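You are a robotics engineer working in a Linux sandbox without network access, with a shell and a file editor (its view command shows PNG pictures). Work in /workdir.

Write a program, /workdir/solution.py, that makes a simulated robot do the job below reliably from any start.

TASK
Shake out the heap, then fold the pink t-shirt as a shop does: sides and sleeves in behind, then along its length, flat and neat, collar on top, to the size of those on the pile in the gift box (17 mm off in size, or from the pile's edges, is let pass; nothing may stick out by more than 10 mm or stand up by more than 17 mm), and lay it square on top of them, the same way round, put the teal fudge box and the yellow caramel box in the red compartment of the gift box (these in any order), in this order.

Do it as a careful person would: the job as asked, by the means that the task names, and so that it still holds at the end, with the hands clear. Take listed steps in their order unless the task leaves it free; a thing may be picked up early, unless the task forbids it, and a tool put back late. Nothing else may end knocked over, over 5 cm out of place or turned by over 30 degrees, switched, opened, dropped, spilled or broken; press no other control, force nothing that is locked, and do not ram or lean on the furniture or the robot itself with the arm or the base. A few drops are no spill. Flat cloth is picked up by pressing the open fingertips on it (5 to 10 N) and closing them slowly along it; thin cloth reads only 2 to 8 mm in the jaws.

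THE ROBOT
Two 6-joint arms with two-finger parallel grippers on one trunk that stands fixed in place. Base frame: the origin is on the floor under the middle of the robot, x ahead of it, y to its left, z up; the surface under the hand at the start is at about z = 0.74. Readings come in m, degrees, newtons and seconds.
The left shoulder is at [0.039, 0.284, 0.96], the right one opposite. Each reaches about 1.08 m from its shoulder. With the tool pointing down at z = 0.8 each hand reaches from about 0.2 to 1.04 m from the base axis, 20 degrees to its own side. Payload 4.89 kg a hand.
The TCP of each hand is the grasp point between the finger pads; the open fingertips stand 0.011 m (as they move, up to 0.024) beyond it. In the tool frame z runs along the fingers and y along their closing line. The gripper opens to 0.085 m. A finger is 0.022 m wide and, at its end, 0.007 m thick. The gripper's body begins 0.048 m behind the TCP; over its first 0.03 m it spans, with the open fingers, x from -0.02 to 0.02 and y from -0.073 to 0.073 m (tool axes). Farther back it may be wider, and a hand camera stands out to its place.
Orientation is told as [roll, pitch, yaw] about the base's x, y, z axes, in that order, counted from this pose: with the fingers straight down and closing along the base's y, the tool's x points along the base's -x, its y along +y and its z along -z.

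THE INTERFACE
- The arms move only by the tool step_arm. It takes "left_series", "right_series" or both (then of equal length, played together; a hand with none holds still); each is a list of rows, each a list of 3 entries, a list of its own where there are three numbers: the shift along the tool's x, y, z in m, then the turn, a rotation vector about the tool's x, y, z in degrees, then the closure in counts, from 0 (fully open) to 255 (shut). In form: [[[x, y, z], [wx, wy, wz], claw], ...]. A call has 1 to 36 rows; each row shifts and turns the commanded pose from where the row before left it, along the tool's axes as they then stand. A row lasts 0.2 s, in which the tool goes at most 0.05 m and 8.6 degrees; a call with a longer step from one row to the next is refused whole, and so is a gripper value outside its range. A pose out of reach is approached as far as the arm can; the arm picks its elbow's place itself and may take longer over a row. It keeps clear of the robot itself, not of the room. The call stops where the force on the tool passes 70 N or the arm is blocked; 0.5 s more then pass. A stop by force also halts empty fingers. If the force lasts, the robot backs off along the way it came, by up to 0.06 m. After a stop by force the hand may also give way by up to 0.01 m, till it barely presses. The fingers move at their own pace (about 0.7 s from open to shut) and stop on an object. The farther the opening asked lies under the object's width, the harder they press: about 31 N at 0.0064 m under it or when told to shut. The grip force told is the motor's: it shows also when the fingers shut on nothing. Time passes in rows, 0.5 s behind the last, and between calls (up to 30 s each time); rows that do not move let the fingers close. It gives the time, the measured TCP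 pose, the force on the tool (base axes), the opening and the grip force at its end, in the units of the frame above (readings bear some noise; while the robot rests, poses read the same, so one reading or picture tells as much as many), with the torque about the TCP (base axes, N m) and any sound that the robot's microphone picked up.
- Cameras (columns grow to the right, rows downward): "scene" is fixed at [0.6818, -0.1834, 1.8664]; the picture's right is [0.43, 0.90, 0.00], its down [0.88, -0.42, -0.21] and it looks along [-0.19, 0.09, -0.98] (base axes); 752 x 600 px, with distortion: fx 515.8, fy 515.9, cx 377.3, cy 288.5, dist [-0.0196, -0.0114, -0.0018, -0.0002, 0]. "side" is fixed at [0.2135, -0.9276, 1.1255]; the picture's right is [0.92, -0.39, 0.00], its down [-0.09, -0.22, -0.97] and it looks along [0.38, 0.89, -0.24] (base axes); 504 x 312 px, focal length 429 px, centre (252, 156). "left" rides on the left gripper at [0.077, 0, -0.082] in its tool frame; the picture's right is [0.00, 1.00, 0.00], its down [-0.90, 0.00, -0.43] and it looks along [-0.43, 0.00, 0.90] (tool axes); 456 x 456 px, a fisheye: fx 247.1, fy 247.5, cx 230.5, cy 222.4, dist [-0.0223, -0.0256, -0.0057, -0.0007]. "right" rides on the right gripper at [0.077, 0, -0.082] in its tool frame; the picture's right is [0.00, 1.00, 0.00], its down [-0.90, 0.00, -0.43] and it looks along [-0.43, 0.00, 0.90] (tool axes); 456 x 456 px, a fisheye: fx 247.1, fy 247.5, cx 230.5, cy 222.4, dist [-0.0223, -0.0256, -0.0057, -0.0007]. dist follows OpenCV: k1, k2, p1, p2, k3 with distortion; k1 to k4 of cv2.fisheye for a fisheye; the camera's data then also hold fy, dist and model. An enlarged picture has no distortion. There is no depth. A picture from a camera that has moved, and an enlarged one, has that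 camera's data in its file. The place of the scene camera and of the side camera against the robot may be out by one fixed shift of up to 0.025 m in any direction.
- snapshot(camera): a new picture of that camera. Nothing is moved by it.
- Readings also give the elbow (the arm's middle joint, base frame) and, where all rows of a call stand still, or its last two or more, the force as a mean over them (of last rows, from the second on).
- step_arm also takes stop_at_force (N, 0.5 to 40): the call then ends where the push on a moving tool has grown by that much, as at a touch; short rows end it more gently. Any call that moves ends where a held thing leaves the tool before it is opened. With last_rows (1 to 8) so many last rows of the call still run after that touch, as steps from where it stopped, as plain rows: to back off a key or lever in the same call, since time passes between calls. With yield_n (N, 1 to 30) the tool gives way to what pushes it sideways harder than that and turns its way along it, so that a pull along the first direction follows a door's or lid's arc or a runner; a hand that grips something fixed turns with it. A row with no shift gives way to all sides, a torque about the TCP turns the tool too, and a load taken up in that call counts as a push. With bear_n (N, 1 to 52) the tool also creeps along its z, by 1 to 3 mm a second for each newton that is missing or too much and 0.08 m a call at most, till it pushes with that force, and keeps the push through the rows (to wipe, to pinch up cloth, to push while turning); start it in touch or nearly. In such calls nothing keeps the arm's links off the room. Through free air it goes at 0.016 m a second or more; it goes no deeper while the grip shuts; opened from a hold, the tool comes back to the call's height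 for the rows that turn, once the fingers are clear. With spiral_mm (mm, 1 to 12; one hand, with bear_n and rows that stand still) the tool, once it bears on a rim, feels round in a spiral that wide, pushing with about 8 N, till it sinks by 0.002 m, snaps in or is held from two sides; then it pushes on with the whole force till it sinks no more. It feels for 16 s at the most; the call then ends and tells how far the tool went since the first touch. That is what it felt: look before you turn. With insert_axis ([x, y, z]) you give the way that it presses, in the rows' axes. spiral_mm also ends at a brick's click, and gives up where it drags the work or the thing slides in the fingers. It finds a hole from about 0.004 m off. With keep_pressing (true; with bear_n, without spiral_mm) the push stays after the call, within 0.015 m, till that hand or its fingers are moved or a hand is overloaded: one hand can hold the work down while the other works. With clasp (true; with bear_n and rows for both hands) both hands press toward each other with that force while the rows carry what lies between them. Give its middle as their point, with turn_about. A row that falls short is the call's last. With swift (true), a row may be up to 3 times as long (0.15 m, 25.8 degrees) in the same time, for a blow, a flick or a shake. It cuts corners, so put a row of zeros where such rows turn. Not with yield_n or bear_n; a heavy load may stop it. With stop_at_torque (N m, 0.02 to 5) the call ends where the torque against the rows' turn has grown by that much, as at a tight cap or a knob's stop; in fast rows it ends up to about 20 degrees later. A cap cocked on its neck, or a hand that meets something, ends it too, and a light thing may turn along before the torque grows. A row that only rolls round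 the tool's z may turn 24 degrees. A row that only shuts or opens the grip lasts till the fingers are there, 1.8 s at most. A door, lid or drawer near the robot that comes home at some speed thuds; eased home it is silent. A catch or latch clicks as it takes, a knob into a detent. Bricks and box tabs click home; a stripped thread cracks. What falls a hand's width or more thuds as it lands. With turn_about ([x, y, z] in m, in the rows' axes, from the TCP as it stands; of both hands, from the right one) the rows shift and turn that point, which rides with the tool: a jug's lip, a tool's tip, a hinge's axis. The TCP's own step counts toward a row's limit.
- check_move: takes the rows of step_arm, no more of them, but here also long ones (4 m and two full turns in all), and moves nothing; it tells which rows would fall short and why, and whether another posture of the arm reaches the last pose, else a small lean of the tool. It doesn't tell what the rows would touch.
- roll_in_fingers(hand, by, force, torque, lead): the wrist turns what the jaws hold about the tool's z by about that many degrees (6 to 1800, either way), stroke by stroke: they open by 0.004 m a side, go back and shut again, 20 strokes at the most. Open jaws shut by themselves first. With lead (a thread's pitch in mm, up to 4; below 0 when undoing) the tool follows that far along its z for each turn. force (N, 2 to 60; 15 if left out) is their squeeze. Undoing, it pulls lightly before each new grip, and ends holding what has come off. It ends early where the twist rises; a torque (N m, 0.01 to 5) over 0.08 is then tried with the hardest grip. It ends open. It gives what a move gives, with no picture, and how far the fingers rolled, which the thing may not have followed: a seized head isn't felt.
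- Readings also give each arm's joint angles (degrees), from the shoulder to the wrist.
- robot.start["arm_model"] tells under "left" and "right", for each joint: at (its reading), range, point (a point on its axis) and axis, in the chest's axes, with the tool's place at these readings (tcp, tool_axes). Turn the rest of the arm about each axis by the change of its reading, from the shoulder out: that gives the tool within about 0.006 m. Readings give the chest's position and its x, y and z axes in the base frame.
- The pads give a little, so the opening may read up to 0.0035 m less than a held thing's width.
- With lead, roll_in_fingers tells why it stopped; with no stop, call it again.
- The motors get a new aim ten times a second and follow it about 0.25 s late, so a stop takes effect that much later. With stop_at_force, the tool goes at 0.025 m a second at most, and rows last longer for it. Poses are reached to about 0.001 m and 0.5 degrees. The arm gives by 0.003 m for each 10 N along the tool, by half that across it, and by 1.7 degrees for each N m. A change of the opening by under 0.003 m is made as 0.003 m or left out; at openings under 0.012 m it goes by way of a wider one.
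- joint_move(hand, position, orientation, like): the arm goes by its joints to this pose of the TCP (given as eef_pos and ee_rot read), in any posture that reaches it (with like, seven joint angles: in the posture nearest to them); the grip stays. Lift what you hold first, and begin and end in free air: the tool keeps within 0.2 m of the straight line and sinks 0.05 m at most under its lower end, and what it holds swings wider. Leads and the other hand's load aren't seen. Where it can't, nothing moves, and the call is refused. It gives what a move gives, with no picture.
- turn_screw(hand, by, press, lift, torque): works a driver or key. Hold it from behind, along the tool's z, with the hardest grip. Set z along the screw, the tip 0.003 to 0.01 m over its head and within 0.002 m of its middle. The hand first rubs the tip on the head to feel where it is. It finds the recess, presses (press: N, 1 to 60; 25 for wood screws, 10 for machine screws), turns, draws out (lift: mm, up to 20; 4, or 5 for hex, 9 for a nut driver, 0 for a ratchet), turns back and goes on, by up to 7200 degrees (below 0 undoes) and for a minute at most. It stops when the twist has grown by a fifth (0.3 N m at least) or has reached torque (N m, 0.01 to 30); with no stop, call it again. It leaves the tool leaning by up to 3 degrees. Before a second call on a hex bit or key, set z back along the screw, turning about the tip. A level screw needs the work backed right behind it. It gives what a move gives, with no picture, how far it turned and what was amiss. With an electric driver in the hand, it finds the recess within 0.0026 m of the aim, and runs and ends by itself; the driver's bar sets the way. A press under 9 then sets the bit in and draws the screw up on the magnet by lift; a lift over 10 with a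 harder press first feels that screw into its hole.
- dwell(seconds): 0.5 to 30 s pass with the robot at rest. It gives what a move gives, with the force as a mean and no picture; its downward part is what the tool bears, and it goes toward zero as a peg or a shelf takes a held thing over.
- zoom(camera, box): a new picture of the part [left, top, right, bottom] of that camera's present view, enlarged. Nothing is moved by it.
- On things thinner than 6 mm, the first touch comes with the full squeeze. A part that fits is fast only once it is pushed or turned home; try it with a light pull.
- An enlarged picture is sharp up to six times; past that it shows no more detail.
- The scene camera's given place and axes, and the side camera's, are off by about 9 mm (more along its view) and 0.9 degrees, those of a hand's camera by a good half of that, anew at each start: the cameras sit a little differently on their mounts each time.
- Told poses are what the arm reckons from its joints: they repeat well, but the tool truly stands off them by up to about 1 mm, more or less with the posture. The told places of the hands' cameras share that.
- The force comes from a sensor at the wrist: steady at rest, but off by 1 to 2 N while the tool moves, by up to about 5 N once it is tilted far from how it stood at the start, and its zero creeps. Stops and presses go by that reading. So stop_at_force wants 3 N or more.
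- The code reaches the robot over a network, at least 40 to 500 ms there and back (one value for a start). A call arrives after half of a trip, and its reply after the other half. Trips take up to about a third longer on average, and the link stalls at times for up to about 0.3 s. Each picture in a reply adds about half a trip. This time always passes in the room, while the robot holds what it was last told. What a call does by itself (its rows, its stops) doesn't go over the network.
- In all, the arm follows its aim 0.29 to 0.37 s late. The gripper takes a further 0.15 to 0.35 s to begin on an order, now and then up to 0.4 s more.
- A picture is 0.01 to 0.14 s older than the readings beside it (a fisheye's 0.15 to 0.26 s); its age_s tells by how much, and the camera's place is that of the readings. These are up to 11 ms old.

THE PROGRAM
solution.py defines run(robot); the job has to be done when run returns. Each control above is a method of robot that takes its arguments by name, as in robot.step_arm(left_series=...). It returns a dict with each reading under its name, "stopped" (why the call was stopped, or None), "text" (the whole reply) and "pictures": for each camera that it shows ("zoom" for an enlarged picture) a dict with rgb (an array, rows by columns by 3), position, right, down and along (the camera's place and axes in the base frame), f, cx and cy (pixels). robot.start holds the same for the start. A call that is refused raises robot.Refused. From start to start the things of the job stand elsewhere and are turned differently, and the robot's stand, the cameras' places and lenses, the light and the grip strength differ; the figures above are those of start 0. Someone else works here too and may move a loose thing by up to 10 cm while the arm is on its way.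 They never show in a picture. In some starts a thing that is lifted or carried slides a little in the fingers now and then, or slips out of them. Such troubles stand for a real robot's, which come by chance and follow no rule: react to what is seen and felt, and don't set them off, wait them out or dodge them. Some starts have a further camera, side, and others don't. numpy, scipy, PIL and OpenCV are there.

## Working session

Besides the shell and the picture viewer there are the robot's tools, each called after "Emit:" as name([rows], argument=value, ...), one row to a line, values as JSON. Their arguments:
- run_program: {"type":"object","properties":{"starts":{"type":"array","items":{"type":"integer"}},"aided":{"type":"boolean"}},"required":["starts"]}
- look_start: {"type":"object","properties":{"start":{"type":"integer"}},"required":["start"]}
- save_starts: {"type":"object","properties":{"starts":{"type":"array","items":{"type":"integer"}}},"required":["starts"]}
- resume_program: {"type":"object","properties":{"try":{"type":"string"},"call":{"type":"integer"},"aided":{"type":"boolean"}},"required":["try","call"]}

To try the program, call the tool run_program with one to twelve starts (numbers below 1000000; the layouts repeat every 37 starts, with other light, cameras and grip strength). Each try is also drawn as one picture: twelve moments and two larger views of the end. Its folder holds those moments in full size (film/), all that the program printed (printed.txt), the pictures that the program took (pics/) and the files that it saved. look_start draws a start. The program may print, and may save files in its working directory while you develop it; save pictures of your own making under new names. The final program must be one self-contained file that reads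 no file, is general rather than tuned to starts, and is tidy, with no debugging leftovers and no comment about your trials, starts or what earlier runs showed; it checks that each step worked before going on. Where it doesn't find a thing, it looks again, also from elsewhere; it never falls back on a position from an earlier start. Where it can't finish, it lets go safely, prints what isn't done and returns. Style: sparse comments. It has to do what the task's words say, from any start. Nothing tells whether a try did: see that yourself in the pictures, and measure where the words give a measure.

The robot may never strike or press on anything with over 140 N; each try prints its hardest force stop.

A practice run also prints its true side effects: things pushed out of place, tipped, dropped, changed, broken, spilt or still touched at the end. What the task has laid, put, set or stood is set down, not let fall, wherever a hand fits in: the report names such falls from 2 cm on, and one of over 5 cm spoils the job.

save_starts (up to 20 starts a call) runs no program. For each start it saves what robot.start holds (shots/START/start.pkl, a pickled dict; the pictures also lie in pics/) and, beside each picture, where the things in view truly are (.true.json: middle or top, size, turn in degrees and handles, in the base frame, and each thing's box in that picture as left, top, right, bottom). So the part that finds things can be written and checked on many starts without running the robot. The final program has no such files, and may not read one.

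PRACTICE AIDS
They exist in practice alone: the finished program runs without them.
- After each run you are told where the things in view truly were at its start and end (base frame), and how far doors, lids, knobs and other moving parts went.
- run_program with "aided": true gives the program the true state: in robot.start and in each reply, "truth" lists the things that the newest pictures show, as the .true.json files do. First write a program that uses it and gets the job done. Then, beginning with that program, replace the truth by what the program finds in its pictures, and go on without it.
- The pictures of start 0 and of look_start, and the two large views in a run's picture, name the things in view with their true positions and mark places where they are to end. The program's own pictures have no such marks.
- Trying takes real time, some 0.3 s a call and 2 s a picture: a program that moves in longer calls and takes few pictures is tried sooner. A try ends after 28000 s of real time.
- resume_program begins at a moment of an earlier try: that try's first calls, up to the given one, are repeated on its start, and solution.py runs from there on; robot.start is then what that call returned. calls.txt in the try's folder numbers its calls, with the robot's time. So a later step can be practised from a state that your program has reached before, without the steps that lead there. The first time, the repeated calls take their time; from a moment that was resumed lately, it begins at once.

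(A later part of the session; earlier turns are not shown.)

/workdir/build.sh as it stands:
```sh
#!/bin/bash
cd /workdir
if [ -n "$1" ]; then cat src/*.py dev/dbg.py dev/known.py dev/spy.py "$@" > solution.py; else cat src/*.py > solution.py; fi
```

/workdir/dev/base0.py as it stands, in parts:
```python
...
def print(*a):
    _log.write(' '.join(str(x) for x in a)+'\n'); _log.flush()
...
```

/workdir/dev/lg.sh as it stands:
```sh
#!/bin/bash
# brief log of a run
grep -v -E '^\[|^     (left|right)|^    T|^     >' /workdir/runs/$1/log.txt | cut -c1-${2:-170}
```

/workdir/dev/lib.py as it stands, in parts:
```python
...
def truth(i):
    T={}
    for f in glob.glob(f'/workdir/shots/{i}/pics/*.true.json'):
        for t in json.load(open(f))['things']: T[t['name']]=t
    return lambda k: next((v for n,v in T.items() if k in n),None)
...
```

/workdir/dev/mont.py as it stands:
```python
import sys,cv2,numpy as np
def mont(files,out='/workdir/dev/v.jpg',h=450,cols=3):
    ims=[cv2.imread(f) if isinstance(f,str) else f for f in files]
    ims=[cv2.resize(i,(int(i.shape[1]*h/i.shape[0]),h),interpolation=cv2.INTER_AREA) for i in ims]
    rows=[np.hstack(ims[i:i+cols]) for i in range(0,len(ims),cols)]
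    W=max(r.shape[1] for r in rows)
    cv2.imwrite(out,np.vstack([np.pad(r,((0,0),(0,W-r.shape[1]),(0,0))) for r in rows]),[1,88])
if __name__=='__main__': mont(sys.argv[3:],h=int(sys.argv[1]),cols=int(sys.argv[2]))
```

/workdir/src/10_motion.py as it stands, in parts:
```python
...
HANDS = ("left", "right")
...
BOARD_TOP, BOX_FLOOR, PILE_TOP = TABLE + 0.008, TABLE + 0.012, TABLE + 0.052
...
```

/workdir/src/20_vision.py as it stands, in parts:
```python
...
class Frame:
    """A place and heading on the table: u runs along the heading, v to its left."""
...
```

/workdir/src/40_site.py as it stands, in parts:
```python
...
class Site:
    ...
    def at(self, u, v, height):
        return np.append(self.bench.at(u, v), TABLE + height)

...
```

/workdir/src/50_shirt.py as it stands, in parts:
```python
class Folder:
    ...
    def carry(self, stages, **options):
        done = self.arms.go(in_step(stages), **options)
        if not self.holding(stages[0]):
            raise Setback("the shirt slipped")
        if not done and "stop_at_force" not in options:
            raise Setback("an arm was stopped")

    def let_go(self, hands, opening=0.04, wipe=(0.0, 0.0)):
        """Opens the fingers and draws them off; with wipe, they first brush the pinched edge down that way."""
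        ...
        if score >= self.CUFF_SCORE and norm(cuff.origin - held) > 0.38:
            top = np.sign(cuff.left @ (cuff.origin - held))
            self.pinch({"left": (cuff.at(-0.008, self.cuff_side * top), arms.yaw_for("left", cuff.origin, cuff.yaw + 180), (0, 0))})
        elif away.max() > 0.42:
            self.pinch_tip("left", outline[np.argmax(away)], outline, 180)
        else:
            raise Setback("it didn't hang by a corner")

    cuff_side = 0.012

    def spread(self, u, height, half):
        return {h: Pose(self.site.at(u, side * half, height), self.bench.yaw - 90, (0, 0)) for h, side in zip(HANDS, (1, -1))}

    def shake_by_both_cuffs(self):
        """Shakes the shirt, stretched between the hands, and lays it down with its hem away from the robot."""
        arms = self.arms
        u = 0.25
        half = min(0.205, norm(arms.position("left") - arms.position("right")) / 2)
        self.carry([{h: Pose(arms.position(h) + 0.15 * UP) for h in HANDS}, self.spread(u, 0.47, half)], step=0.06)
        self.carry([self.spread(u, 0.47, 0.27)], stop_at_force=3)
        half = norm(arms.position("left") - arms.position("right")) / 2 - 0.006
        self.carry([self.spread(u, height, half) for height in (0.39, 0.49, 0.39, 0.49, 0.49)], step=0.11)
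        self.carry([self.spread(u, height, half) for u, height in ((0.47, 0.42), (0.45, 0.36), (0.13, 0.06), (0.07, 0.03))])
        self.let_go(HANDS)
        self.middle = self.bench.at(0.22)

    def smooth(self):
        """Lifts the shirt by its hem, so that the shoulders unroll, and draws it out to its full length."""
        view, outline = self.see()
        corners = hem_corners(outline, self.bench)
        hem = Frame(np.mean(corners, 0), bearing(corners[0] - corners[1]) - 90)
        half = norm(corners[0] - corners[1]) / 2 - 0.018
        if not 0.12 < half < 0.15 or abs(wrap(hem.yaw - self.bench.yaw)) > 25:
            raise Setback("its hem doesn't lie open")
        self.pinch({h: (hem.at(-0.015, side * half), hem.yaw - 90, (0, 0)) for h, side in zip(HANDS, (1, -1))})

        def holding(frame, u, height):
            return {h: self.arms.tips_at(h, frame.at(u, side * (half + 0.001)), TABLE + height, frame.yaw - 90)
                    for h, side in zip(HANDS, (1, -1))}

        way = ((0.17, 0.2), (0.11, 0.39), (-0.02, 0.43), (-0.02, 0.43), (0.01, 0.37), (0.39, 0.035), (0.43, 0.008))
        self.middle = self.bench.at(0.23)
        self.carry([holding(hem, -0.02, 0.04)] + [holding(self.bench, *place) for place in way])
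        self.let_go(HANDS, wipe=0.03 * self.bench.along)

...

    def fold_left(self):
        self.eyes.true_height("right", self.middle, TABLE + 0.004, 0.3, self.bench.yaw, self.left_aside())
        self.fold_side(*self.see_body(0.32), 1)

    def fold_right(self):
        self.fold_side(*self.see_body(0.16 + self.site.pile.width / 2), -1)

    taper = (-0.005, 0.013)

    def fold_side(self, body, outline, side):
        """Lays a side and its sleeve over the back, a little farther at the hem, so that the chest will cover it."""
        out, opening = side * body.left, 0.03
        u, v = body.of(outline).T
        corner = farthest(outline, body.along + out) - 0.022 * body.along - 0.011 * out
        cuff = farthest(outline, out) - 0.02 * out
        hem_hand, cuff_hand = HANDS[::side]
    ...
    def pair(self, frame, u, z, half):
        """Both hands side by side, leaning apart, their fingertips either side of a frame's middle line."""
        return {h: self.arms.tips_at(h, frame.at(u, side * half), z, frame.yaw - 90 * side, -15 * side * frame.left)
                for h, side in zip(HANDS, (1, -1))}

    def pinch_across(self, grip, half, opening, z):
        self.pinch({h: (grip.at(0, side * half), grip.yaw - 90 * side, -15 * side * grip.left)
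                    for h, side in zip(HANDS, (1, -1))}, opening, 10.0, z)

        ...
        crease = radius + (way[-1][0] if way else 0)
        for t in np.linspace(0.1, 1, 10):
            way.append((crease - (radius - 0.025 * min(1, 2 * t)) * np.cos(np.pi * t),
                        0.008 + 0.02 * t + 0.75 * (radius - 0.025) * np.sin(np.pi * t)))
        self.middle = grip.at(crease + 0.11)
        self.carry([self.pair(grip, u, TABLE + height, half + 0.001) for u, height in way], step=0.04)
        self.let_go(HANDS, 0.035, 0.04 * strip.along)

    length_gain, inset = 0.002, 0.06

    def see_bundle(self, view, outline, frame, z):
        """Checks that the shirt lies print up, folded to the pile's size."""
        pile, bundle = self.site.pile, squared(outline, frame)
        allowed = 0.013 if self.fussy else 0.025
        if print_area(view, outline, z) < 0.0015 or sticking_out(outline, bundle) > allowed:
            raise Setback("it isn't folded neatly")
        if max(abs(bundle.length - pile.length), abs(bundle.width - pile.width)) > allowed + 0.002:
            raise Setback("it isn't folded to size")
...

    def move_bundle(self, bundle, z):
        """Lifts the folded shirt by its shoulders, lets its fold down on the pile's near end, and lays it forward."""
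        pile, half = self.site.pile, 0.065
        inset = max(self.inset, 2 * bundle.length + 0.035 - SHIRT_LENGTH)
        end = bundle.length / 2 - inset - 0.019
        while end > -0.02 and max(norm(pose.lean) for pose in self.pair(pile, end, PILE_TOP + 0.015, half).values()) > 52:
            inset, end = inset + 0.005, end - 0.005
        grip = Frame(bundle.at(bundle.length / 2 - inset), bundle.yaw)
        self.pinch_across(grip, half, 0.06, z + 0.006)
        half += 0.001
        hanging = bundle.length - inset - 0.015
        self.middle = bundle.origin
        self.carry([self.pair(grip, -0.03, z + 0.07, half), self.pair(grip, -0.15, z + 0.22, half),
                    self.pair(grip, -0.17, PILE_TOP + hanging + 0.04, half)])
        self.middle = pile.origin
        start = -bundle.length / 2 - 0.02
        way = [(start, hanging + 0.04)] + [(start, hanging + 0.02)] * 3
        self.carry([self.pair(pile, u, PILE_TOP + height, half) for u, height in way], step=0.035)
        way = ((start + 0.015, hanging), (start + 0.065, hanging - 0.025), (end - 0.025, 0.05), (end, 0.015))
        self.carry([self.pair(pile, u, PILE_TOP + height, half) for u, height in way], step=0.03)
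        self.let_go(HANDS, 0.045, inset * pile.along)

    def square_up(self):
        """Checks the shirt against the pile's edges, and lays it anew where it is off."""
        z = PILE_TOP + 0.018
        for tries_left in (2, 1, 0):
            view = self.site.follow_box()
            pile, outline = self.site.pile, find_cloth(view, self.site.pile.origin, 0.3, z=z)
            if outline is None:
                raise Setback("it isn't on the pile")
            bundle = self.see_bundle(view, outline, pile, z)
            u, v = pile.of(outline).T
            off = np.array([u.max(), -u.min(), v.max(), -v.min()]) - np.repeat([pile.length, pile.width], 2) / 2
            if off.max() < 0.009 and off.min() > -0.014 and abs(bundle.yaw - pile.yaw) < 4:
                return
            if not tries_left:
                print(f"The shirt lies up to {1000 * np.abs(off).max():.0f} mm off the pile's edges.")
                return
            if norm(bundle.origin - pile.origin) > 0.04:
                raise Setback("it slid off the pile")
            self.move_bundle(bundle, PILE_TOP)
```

View /workdir/dev/v.jpg

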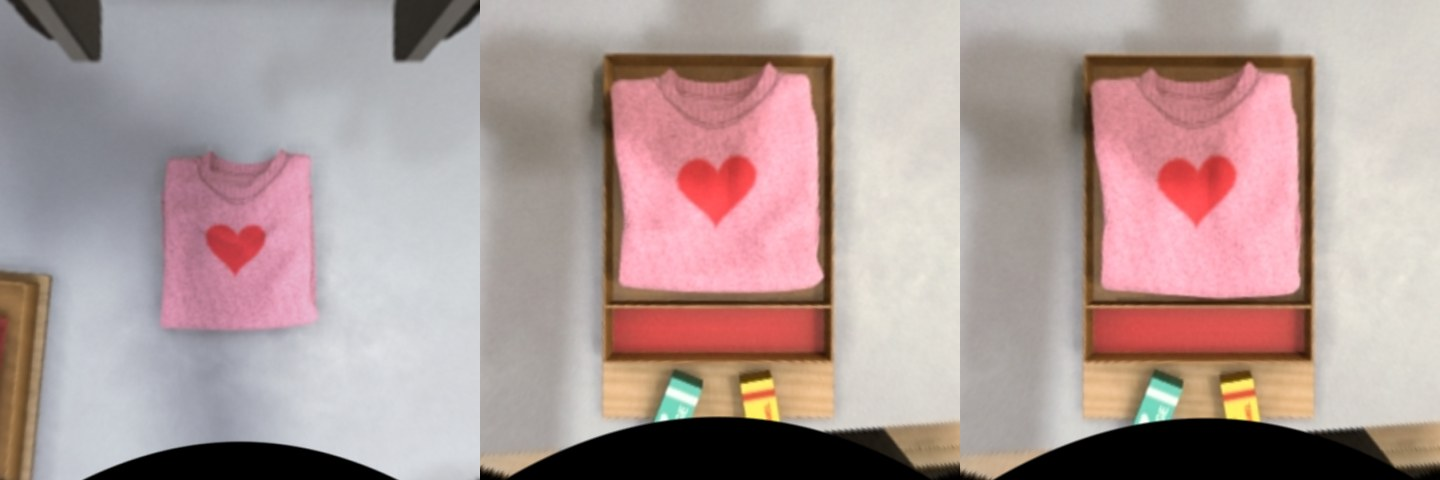

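```bash
cd /workdir && python3 - <<'E'
exec(open('dev/lib.py').read())
for i in (0,5,9,14,2):
    T=truth(i)
    for k in ('white','red t','brown','pink'): 
        t=T(k); print(i,{a:b for a,b in t.items() if a not in('box','own_corners','neck')}) if i==0 or k in('white',) else 0
E
for r in 9 7 51 5; do echo == $r; dev/lg.sh 021_start$r 200 | grep -E 'SEEN|GRIPS'; awk '/STEP fold_left/,/STEP lay_on/' runs/021_start$r/log.txt | grep -E '^    T|STEP' | uniq | cut -c1-150; done | head -120
```

```text
0 {'name': 'folded white t-shirt', 'centre': [0.668, 0.252, 0.783], 'size': [0.189, 0.229, 0.021], 'yaw': -93.0, 'tilt': 0, 'foot_top_z': [0.773, 0.794]}
0 {'name': 'folded red t-shirt', 'centre': [0.674, 0.249, 0.762], 'size': [0.189, 0.229, 0.021], 'yaw': -94.0, 'tilt': 0, 'foot_top_z': [0.75, 0.774]}
0 {'name': 'brown gift box', 'centre': [0.641, 0.255, 0.762], 'size': [0.25, 0.335, 0.028], 'yaw': -94.0, 'tilt': 0, 'foot_top_z': [0.748, 0.776]}
0 {'name': 'pink t-shirt', 'centre': [0.827, -0.43, 0.772], 'corners': [[0.738, -0.514, 0.743], [0.79, -0.537, 0.744], [0.938, -0.367, 0.748], [0.858, -0.326, 0.742]], 'top_z': 0.851, 'lies_open': 0.21}
5 {'name': 'folded white t-shirt', 'centre': [0.567, 0.239, 0.783], 'size': [0.189, 0.229, 0.021], 'yaw': -97.0, 'tilt': 0, 'foot_top_z': [0.773, 0.794]}
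9 {'name': 'folded white t-shirt', 'centre': [0.62, 0.245, 0.783], 'size': [0.189, 0.229, 0.021], 'yaw': -93.0, 'tilt': 0, 'foot_top_z': [0.773, 0.794]}
14 {'name': 'folded white t-shirt', 'centre': [0.513, 0.222, 0.783], 'size': [0.189, 0.229, 0.021], 'yaw': -94.0, 'tilt': 0, 'foot_top_z': [0.773, 0.794]}
== 9
SEEN [ 0.044 -0.246] [0.368 0.249] body (0.7281,-0.1577) yaw -3.1 size 0.3224 x 0.3227
SEEN [ 0.02  -0.198] [0.455 0.191] body (0.8146,-0.1514) yaw -1.0 size 0.4307 x 0.3222
GRIPS {'left': (-1, array([ 0., -0.])), 'right': (-1, array([ 0., -0.]))}
SEEN [ 0.026 -0.194] [0.462 0.095] body (0.8217,-0.1783) yaw 0.2 size 0.4321 x 0.2428
GRIPS {'left': (0, array([12.,  0.])), 'right': (0, array([-12.,  -0.]))}
SEEN [ 0.03  -0.112] [0.464 0.091] body (0.8248,-0.1558) yaw 0.8 size 0.4310 x 0.1895
SEEN [ 0.228 -0.113] [0.459 0.103] body (0.8102,-0.1559) yaw -0.2 size 0.2189 x 0.2062
STEP fold_left call 41
    T [[0.812, 0.009, 0.742], [0.813, -0.302, 0.742], [0.513, -0.303, 0.747], [0.534, 0.046, 0.741]] [0.395, -0.148, 0.742] 0.92 0.772
    T [[0.818, -0.006, 0.747], [0.817, -0.292, 0.743], [0.516, -0.302, 0.747], [0.539, 0.042, 0.741]] [0.398, -0.146, 0.742] 0.9 0.772
    T [[0.816, -0.104, 0.751], [0.817, -0.292, 0.743], [0.516, -0.302, 0.747], [0.536, -0.08, 0.749]] [0.398, -0.146, 0.742] 0.71 0.778
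    T [[0.816, -0.082, 0.755], [0.824, -0.28, 0.742], [0.522, -0.3, 0.747], [0.535, -0.072, 0.751]] [0.399, -0.147, 0.742] 0.72 0.779
    T [[0.818, -0.121, 0.758], [0.821, -0.285, 0.742], [0.522, -0.3, 0.747], [0.535, -0.093, 0.761]] [0.399, -0.148, 0.742] 0.7 0.782
STEP fold_right call 53
    T [[0.818, -0.121, 0.758], [0.821, -0.285, 0.742], [0.522, -0.3, 0.747], [0.535, -0.094, 0.762]] [0.399, -0.148, 0.742] 0.7 0.782
    T [[0.818, -0.12, 0.758], [0.823, -0.287, 0.742], [0.522, -0.3, 0.745], [0.535, -0.094, 0.762]] [0.399, -0.148, 0.742] 0.7 0.782
    T [[0.823, -0.13, 0.753], [0.818, -0.277, 0.751], [0.524, -0.308, 0.745], [0.538, -0.096, 0.763]] [0.404, -0.153, 0.742] 0.7 0.782
    T [[0.823, -0.13, 0.753], [0.817, -0.231, 0.755], [0.516, -0.222, 0.754], [0.538, -0.096, 0.763]] [0.403, -0.153, 0.742] 0.56 0.787
    T [[0.822, -0.129, 0.754], [0.821, -0.243, 0.754], [0.516, -0.222, 0.751], [0.538, -0.096, 0.763]] [0.403, -0.153, 0.742] 0.56 0.784
    T [[0.822, -0.128, 0.753], [0.824, -0.218, 0.751], [0.518, -0.218, 0.754], [0.538, -0.096, 0.763]] [0.404, -0.153, 0.742] 0.55 0.782
STEP fold_length call 61
    T [[0.822, -0.128, 0.753], [0.824, -0.218, 0.751], [0.516, -0.219, 0.754], [0.536, -0.09, 0.763]] [0.404, -0.153, 0.742] 0.55 0.779
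    T [[0.812, -0.129, 0.753], [0.81, -0.236, 0.751], [0.498, -0.221, 0.757], [0.52, -0.081, 0.762]] [0.404, -0.161, 0.754] 0.54 0.777
    T [[0.774, -0.118, 0.755], [0.776, -0.232, 0.745], [0.736, -0.209, 0.753], [0.72, -0.077, 0.75]] [0.742, -0.158, 0.785] 0.28 0.805
    T [[0.773, -0.117, 0.758], [0.774, -0.229, 0.745], [0.734, -0.207, 0.753], [0.719, -0.077, 0.751]] [0.724, -0.159, 0.78] 0.28 0.795
    T [[0.777, -0.116, 0.752], [0.776, -0.229, 0.744], [0.735, -0.208, 0.756], [0.722, -0.074, 0.749]] [0.815, -0.146, 0.742] 0.32 0.777
STEP lay_on_pile call 69
== 7
SEEN [ 0.047 -0.247] [0.346 0.234] body (0.7143,-0.0769) yaw -0.2 size 0.2974 x 0.3162
SEEN [ 0.021 -0.198] [0.454 0.22 ] body (0.8207,-0.0810) yaw 0.3 size 0.4309 x 0.3226
GRIPS {'left': (0, array([0., 0.])), 'right': (0, array([0., 0.]))}
SEEN [ 0.023 -0.196] [0.459 0.097] body (0.8270,-0.1099) yaw 0.7 size 0.4353 x 0.2534
GRIPS {'left': (1, array([0., 0.])), 'right': (1, array([-12.,  -0.]))}
SEEN [ 0.026 -0.116] [0.462 0.086] body (0.8287,-0.0872) yaw -0.4 size 0.4336 x 0.1797
SEEN [ 0.024 -0.113] [0.456 0.087] body (0.8226,-0.0840) yaw 0.6 size 0.4290 x 0.1807
SEEN [ 0.255 -0.119] [0.476 0.097] body (0.8340,-0.1019) yaw -5.4 size 0.2141 x 0.1812
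STEP fold_left call 41
    T [[0.811, 0.079, 0.742], [0.818, -0.236, 0.745], [0.527, -0.239, 0.746], [0.512, 0.139, 0.741]] [0.4, -0.088, 0.742] 0.93 0.772
    T [[0.812, 0.068, 0.741], [0.822, -0.231, 0.746], [0.53, -0.237, 0.746], [0.512, 0.128, 0.741]] [0.403, -0.085, 0.742] 0.92 0.772
    T [[0.811, -0.03, 0.747], [0.822, -0.231, 0.746], [0.53, -0.237, 0.746], [0.511, -0.058, 0.747]] [0.403, -0.085, 0.742] 0.72 0.779
    T [[0.815, -0.037, 0.76], [0.822, -0.231, 0.746], [0.53, -0.237, 0.746], [0.511, -0.049, 0.748]] [0.403, -0.085, 0.742] 0.72 0.783
    T [[0.815, -0.05, 0.751], [0.822, -0.231, 0.746], [0.53, -0.237, 0.746], [0.513, -0.069, 0.758]] [0.403, -0.085, 0.742] 0.72 0.772
STEP fold_right call 53
    T [[0.815, -0.05, 0.751], [0.824, -0.233, 0.742], [0.53, -0.237, 0.744], [0.513, -0.069, 0.758]] [0.403, -0.085, 0.742] 0.72 0.772
    T [[0.816, -0.059, 0.751], [0.822, -0.223, 0.741], [0.53, -0.247, 0.745], [0.514, -0.076, 0.758]] [0.405, -0.093, 0.742] 0.7 0.772
    T [[0.817, -0.057, 0.752], [0.819, -0.148, 0.748], [0.519, -0.138, 0.753], [0.515, -0.076, 0.758]] [0.405, -0.093, 0.742] 0.52 0.788
    T [[0.819, -0.063, 0.751], [0.819, -0.163, 0.75], [0.52, -0.139, 0.757], [0.515, -0.076, 0.758]] [0.405, -0.093, 0.742] 0.52 0.786
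    T [[0.818, -0.063, 0.752], [0.825, -0.114, 0.757], [0.52, -0.138, 0.757], [0.515, -0.075, 0.758]] [0.405, -0.093, 0.742] 0.52 0.785
STEP fold_length call 61
    T [[0.818, -0.063, 0.752], [0.825, -0.114, 0.757], [0.52, -0.138, 0.757], [0.515, -0.075, 0.758]] [0.405, -0.093, 0.742] 0.52 0.786
    T [[0.818, -0.063, 0.752], [0.825, -0.114, 0.757], [0.519, -0.138, 0.757], [0.515, -0.075, 0.758]] [0.405, -0.093, 0.742] 0.52 0.784
    T [[0.81, -0.061, 0.751], [0.817, -0.112, 0.757], [0.51, -0.14, 0.757], [0.504, -0.077, 0.762]] [0.401, -0.099, 0.743] 0.52 0.784
    T [[0.81, -0.061, 0.751], [0.817, -0.112, 0.757], [0.516, -0.139, 0.757], [0.511, -0.076, 0.759]] [0.407, -0.095, 0.742] 0.52 0.783
    T [[0.81, -0.061, 0.751], [0.817, -0.112, 0.757], [0.515, -0.14, 0.757], [0.509, -0.077, 0.761]] [0.402, -0.094, 0.742] 0.52 0.783
STEP fold_length call 68
    T [[0.81, -0.061, 0.751], [0.817, -0.112, 0.757], [0.515, -0.14, 0.757], [0.509, -0.076, 0.76]] [0.402, -0.094, 0.742] 0.52 0.783
    T [[0.809, -0.061, 0.751], [0.816, -0.112, 0.757], [0.509, -0.142, 0.758], [0.498, -0.076, 0.764]] [0.399, -0.1, 0.745] 0.53 0.784
    T [[0.809, -0.061, 0.751], [0.814, -0.109, 0.753], [0.722, -0.198, 0.756], [0.75, -0.034, 0.748]] [0.776, -0.095, 0.784] 0.26 0.8
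    T [[0.809, -0.061, 0.751], [0.814, -0.109, 0.754], [0.721, -0.197, 0.757], [0.75, -0.035, 0.748]] [0.763, -0.094, 0.778] 0.26 0.793
    T [[0.81, -0.057, 0.75], [0.814, -0.109, 0.75], [0.721, -0.198, 0.757], [0.752, -0.03, 0.749]] [0.835, -0.087, 0.749] 0.28 0.786
STEP lay_on_pile call 76
== 51
SEEN [ 0.043 -0.235] [0.349 0.253] body (0.7125,-0.1542) yaw 1.1 size 0.3023 x 0.3201
SEEN [ 0.024 -0.202] [0.456 0.202] body (0.8153,-0.1675) yaw 1.3 size 0.4237 x 0.3165
GRIPS {'left': (1, array([12.,  0.])), 'right': (1, array([0., 0.]))}
SEEN [ 0.029 -0.199] [0.462 0.102] body (0.8275,-0.1856) yaw 2.3 size 0.4318 x 0.2460
GRIPS {'left': (2, array([24.,  1.])), 'right': (2, array([0., 0.]))}
SEEN [ 0.032 -0.096] [0.465 0.1  ] body (0.8282,-0.1593) yaw 2.9 size 0.4295 x 0.1924
SEEN [ 0.227 -0.095] [0.451 0.102] body (0.8084,-0.1591) yaw 2.6 size 0.2144 x 0.1896
STEP fold_left call 41
    T [[0.819, -0.014, 0.742], [0.822, -0.317, 0.752], [0.541, -0.353, 0.741], [0.502, 0.004, 0.741]] [0.402, -0.184, 0.742] 0.91 0.774
    T [[0.818, -0.013, 0.746], [0.825, -0.308, 0.753], [0.542, -0.353, 0.741], [0.504, 0.011, 0.741]] [0.405, -0.178, 0.742] 0.9 0.773
    T [[0.816, -0.091, 0.756], [0.825, -0.308, 0.753], [0.542, -0.353, 0.741], [0.503, -0.128, 0.748]] [0.405, -0.179, 0.742] 0.72 0.775
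    T [[0.815, -0.076, 0.757], [0.83, -0.297, 0.753], [0.546, -0.352, 0.741], [0.504, -0.12, 0.749]] [0.405, -0.178, 0.742] 0.72 0.777
    T [[0.821, -0.098, 0.759], [0.83, -0.297, 0.753], [0.546, -0.352, 0.741], [0.505, -0.14, 0.754]] [0.405, -0.178, 0.742] 0.72 0.774
STEP fold_right call 53
    T [[0.821, -0.098, 0.759], [0.83, -0.297, 0.753], [0.546, -0.352, 0.741], [0.505, -0.14, 0.754]] [0.405, -0.178, 0.742] 0.72 0.773
    T [[0.821, -0.098, 0.759], [0.832, -0.298, 0.75], [0.548, -0.354, 0.741], [0.505, -0.14, 0.754]] [0.405, -0.178, 0.742] 0.72 0.773
    T [[0.825, -0.108, 0.766], [0.826, -0.293, 0.752], [0.55, -0.353, 0.743], [0.506, -0.14, 0.755]] [0.407, -0.18, 0.742] 0.72 0.773
    T [[0.825, -0.108, 0.766], [0.82, -0.24, 0.757], [0.544, -0.221, 0.758], [0.506, -0.14, 0.754]] [0.407, -0.179, 0.742] 0.55 0.777
    T [[0.825, -0.107, 0.766], [0.823, -0.248, 0.76], [0.543, -0.224, 0.758], [0.506, -0.14, 0.754]] [0.407, -0.179, 0.742] 0.56 0.778
    T [[0.825, -0.107, 0.765], [0.825, -0.207, 0.761], [0.543, -0.217, 0.76], [0.506, -0.14, 0.754]] [0.407, -0.179, 0.742] 0.55 0.779
STEP fold_length call 61
    T [[0.825, -0.107, 0.765], [0.825, -0.206, 0.761], [0.543, -0.217, 0.761], [0.506, -0.14, 0.754]] [0.407, -0.179, 0.742] 0.55 0.779
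    T [[0.825, -0.107, 0.765], [0.825, -0.206, 0.761], [0.543, -0.218, 0.76], [0.506, -0.14, 0.754]] [0.407, -0.179, 0.742] 0.55 0.779
    T [[0.815, -0.109, 0.767], [0.818, -0.211, 0.76], [0.531, -0.22, 0.761], [0.491, -0.141, 0.755]] [0.413, -0.179, 0.744] 0.53 0.779
    T [[0.775, -0.122, 0.751], [0.779, -0.212, 0.748], [0.725, -0.232, 0.752], [0.735, -0.136, 0.755]] [0.741, -0.168, 0.772] 0.25 0.784
    T [[0.775, -0.122, 0.752], [0.778, -0.21, 0.752], [0.723, -0.231, 0.753], [0.734, -0.137, 0.755]] [0.733, -0.168, 0.774] 0.25 0.79
    T [[0.776, -0.122, 0.749], [0.78, -0.209, 0.749], [0.724, -0.232, 0.752], [0.735, -0.137, 0.756]] [0.809, -0.17, 0.742] 0.29 0.775
STEP lay_on_pile call 69
== 5
SEEN [ 0.046 -0.236] [0.35  0.235] body (0.7163,-0.1323) yaw -1.1 size 0.3001 x 0.3168
SEEN [ 0.022 -0.21 ] [0.461 0.197] body (0.8157,-0.1480) yaw 1.2 size 0.4249 x 0.3221
GRIPS {'left': (1, array([0., 0.])), 'right': (1, array([0., 0.]))}
SEEN [ 0.025 -0.206] [0.463 0.087] body (0.8227,-0.1771) yaw 1.4 size 0.4274 x 0.2498
GRIPS {'left': (-14, array([12., -3.])), 'right': (1, array([-12.,  -0.]))}
SEEN [ 0.028 -0.12 ] [0.465 0.085] body (0.8219,-0.1394) yaw 4.0 size 0.4255 x 0.1807
SEEN [ 0.234 -0.113] [0.462 0.103] body (0.8180,-0.1479) yaw 1.4 size 0.2161 x 0.1930
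STEP fold_left call 41
    T [[0.823, 0.001, 0.742], [0.822, -0.291, 0.751], [0.531, -0.308, 0.747], [0.504, 0.059, 0.741]] [0.404, -0.163, 0.742] 0.92 0.769
    T [[0.818, 0.007, 0.746], [0.827, -0.283, 0.753], [0.533, -0.307, 0.747], [0.506, 0.049, 0.741]] [0.408, -0.158, 0.742] 0.9 0.769
    T [[0.818, -0.084, 0.749], [0.827, -0.283, 0.753], [0.533, -0.307, 0.747], [0.508, -0.113, 0.754]] [0.407, -0.159, 0.742] 0.71 0.771
    T [[0.817, -0.068, 0.749], [0.829, -0.28, 0.753], [0.535, -0.306, 0.747], [0.506, -0.092, 0.751]] [0.407, -0.159, 0.742] 0.73 0.776
    T [[0.823, -0.107, 0.762], [0.826, -0.284, 0.752], [0.535, -0.306, 0.747], [0.507, -0.11, 0.755]] [0.407, -0.159, 0.742] 0.71 0.78
STEP fold_right call 53
    T [[0.824, -0.107, 0.762], [0.826, -0.284, 0.752], [0.535, -0.306, 0.747], [0.507, -0.11, 0.755]] [0.407, -0.159, 0.742] 0.71 0.78
    T [[0.823, -0.107, 0.762], [0.825, -0.285, 0.754], [0.535, -0.306, 0.747], [0.507, -0.11, 0.755]] [0.407, -0.159, 0.742] 0.71 0.78
    T [[0.824, -0.107, 0.762], [0.822, -0.274, 0.753], [0.536, -0.312, 0.748], [0.508, -0.115, 0.755]] [0.409, -0.164, 0.742] 0.7 0.78
    T [[0.824, -0.106, 0.762], [0.82, -0.22, 0.759], [0.537, -0.206, 0.759], [0.508, -0.115, 0.755]] [0.409, -0.164, 0.742] 0.52 0.782
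    T [[0.823, -0.106, 0.761], [0.825, -0.225, 0.755], [0.538, -0.212, 0.762], [0.508, -0.115, 0.755]] [0.409, -0.164, 0.742] 0.52 0.783
    T [[0.822, -0.105, 0.763], [0.823, -0.214, 0.761], [0.537, -0.209, 0.764], [0.508, -0.115, 0.755]] [0.409, -0.164, 0.742] 0.51 0.783
STEP fold_length call 61
    T [[0.822, -0.105, 0.763], [0.822, -0.214, 0.76], [0.537, -0.21, 0.764], [0.508, -0.115, 0.755]] [0.409, -0.164, 0.742] 0.51 0.783
    T [[0.814, -0.1, 0.761], [0.812, -0.224, 0.761], [0.525, -0.215, 0.764], [0.495, -0.115, 0.755]] [0.409, -0.171, 0.745] 0.52 0.783
    T [[0.788, -0.104, 0.76], [0.784, -0.226, 0.748], [0.694, -0.234, 0.754], [0.725, -0.094, 0.75]] [0.749, -0.161, 0.781] 0.25 0.795
    T [[0.787, -0.104, 0.761], [0.782, -0.225, 0.75], [0.693, -0.234, 0.754], [0.724, -0.094, 0.75]] [0.737, -0.161, 0.779] 0.25 0.789
    T [[0.79, -0.105, 0.754], [0.783, -0.225, 0.75], [0.694, -0.234, 0.754], [0.731, -0.087, 0.749]] [0.823, -0.139, 0.744] 0.29 0.782
STEP lay_on_pile call 69Traceback (most recent call last):
  File "<stdin>", line 5, in <module>
AttributeError: 'NoneType' object has no attribute 'items'
```

```bash
cd /workdir && python3 - <<'E'
import cv2,glob,numpy as np
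rows=[]
for r in ('021_start9','021_start7','021_start5','019_start9'):
    f=sorted(glob.glob(f'runs/{r}/plan_*.png'))
    ims=[cv2.imread(f[k])[300:560,50:550] for k in (2,4)]
    rows.append(np.hstack([cv2.resize(i,None,fx=1.6,fy=1.6,interpolation=cv2.INTER_CUBIC) for i in ims]))
cv2.imwrite('dev/v.jpg',np.vstack(rows),[1,85])
E
```

```text
(no output)
```

View /workdir/dev/v.jpg

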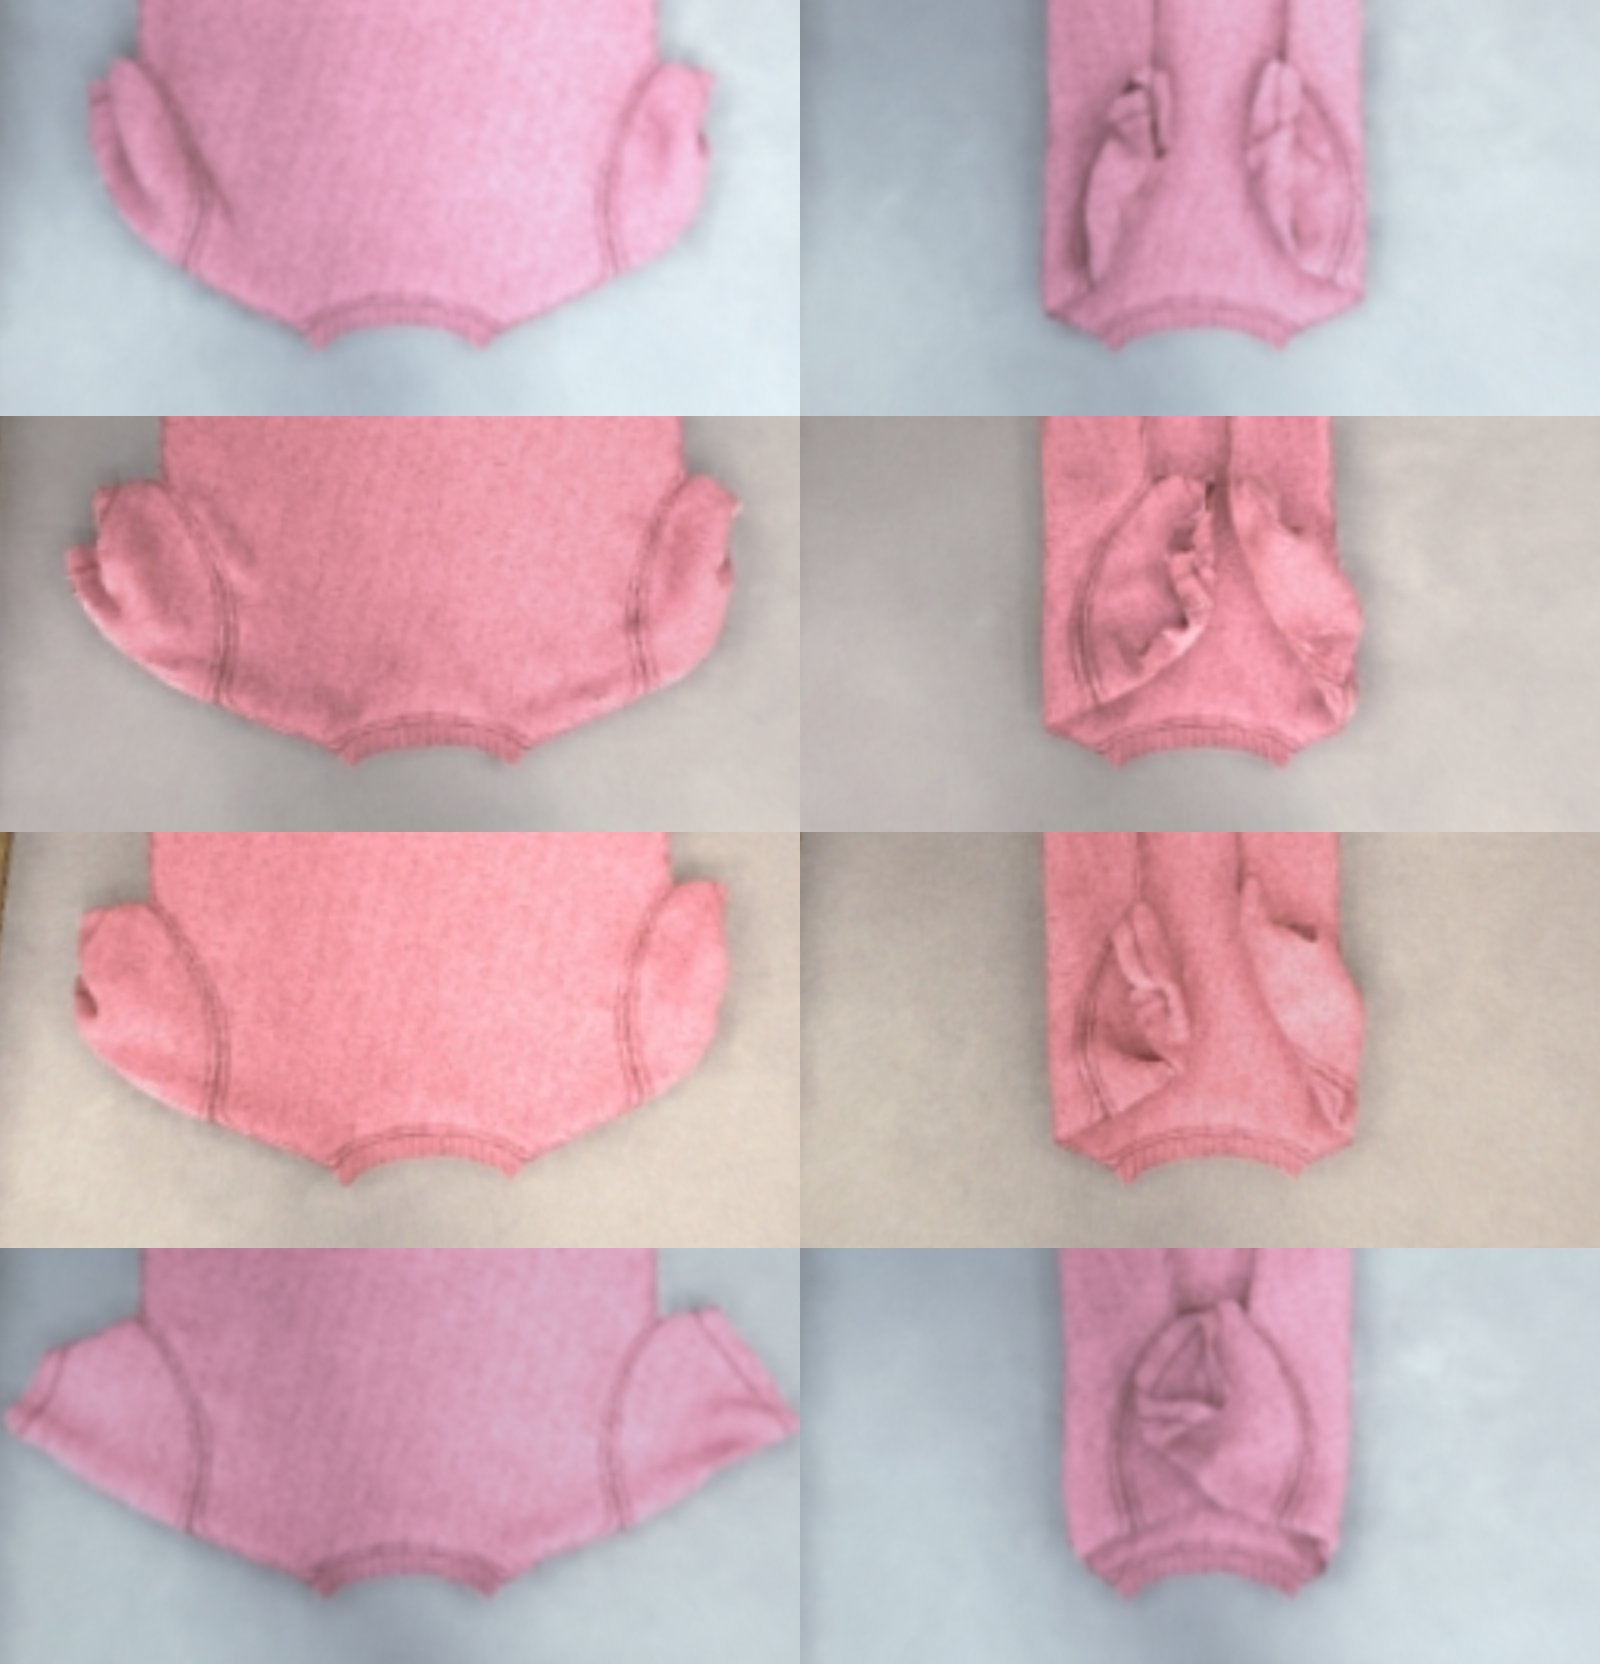

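```bash
cd /workdir && python3 - <<'E'
p='src/50_shirt.py'; s=open(p).read()
a=s.index("    def move_bundle"); b=s.index("    def square_up")
s=s[:a]+'''    def move_bundle(self, bundle, z):
        """Lifts the folded shirt by its fold, lets its collar down on the pile's far end, and lays it back from there."""
        pile, half = self.site.pile, 0.064
        grip = Frame(bundle.at(0.017 - bundle.length / 2), bundle.yaw)
        self.pinch_across(grip, half, 0.05, z + 0.006)
        hanging = bundle.length - 0.025
        self.middle = bundle.origin
        self.carry([self.pair(grip, 0.03, z + 0.07, half), self.pair(grip, 0.15, z + 0.21, half),
                    self.pair(grip, 0.17, PILE_TOP + hanging + 0.04, half)])
        self.middle = pile.origin
        start, end = bundle.length / 2 + 0.01, 0.025 - bundle.length / 2
        way = [(start, hanging + 0.04)] + [(start, hanging + 0.02)] * 3
        self.carry([self.pair(pile, u, PILE_TOP + height, half) for u, height in way], step=0.035)
        way = ((start - 0.015, hanging), (start - 0.065, hanging - 0.025), (end + 0.025, 0.05), (end, 0.015))
        self.carry([self.pair(pile, u, PILE_TOP + height, half) for u, height in way], step=0.03)
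        self.let_go(HANDS, 0.045)

'''+s[b:]
s=s.replace("    length_gain, inset = 0.002, 0.06\n","    length_gain = 0.002\n")
s=s.replace("taper = (-0.005, 0.013)","taper = (-0.018, -0.012)")
s=s.replace("    cuff_side = 0.012\n","    cuff_side, lay, near, far, style = 0.012, 0.07, -0.02, 0.43, 'hang'\n")
s=s.replace("for u, height in ((0.47, 0.42), (0.45, 0.36), (0.13, 0.06), (0.07, 0.03))])","for u, height in ((self.lay + 0.4, 0.42), (self.lay + 0.38, 0.36), (self.lay + 0.06, 0.06), (self.lay, 0.03))])")
s=s.replace("self.middle = self.bench.at(0.22)\n\n    def smooth","self.middle = self.bench.at(self.lay + 0.15)\n\n    def smooth")
s=s.replace('''        way = ((0.17, 0.2), (0.11, 0.39), (-0.02, 0.43), (-0.02, 0.43), (0.01, 0.37), (0.39, 0.035), (0.43, 0.008))
        self.middle = self.bench.at(0.23)
''','''        near, far = self.near, self.far
        way = ((0.17, 0.2), (0.11, 0.39), (near, 0.43), (near, 0.43), (near + 0.03, 0.37), (near + 0.41, 0.035), (far - 0.02, 0.03), (far, 0.008))
        if self.style == 'peel':
            fold = self.lay - 0.025
            way = ((fold + 0.11, 0.2), (fold, 0.27), (fold, 0.27), (fold + 0.3, 0.035), (far - 0.01, 0.03), (far, 0.008))
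        if self.style == 'drag':
            way = ((far - 0.01, 0.03), (far, 0.008))
        self.middle = self.bench.at(far - 0.2)
''')
open(p,'w').write(s)
E
grep -n "self.middle = self.bench.at" src/50_shirt.py
cat > dev/var.py <<'E'
VAR={9:dict(far=0.56),7:dict(near=-0.06,far=0.5),1:dict(near=-0.07,far=0.55),11:dict(style='peel',lay=0.0,far=0.53),
0:dict(near=-0.10),8:dict(near=-0.14),17:dict(style='drag',lay=-0.04),10:dict(near=-0.12)}
E
./build.sh dev/end.py dev/var.py; python3 - <<'E'
exec(open('/workdir/dev/lib.py').read())
print(open('/workdir/dev/known.py').read()[-400:])
E
grep -h '^SITE' runs/01[6-9]_*/log.txt runs/02*/log.txt | cut -c1-10 | wc -l
```

```text
163:        self.middle = self.bench.at(u - 0.03)
200:        self.middle = self.bench.at(self.lay + 0.15)
223:        self.middle = self.bench.at(far - 0.2)
-0.435, 0.741]]}, 19: {'cam': [0.6451, -0.2239, 1.7911], 'comp': {'top': [0.403, 0.321, 0.752], 'yaw': -96.0}, 'pile': {'centre': [0.565, 0.303, 0.783], 'yaw': -95.0}, 'heap': [0.718, -0.335, 0.772], 'own': [[0.749, -0.408, 0.741], [0.717, -0.343, 0.741], [0.794, -0.256, 0.741], [0.664, -0.413, 0.741]]}}
def which(sc): return min(KNOWN,key=lambda i: norm(np.array(KNOWN[i]["cam"])-sc["position"]))

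29
```

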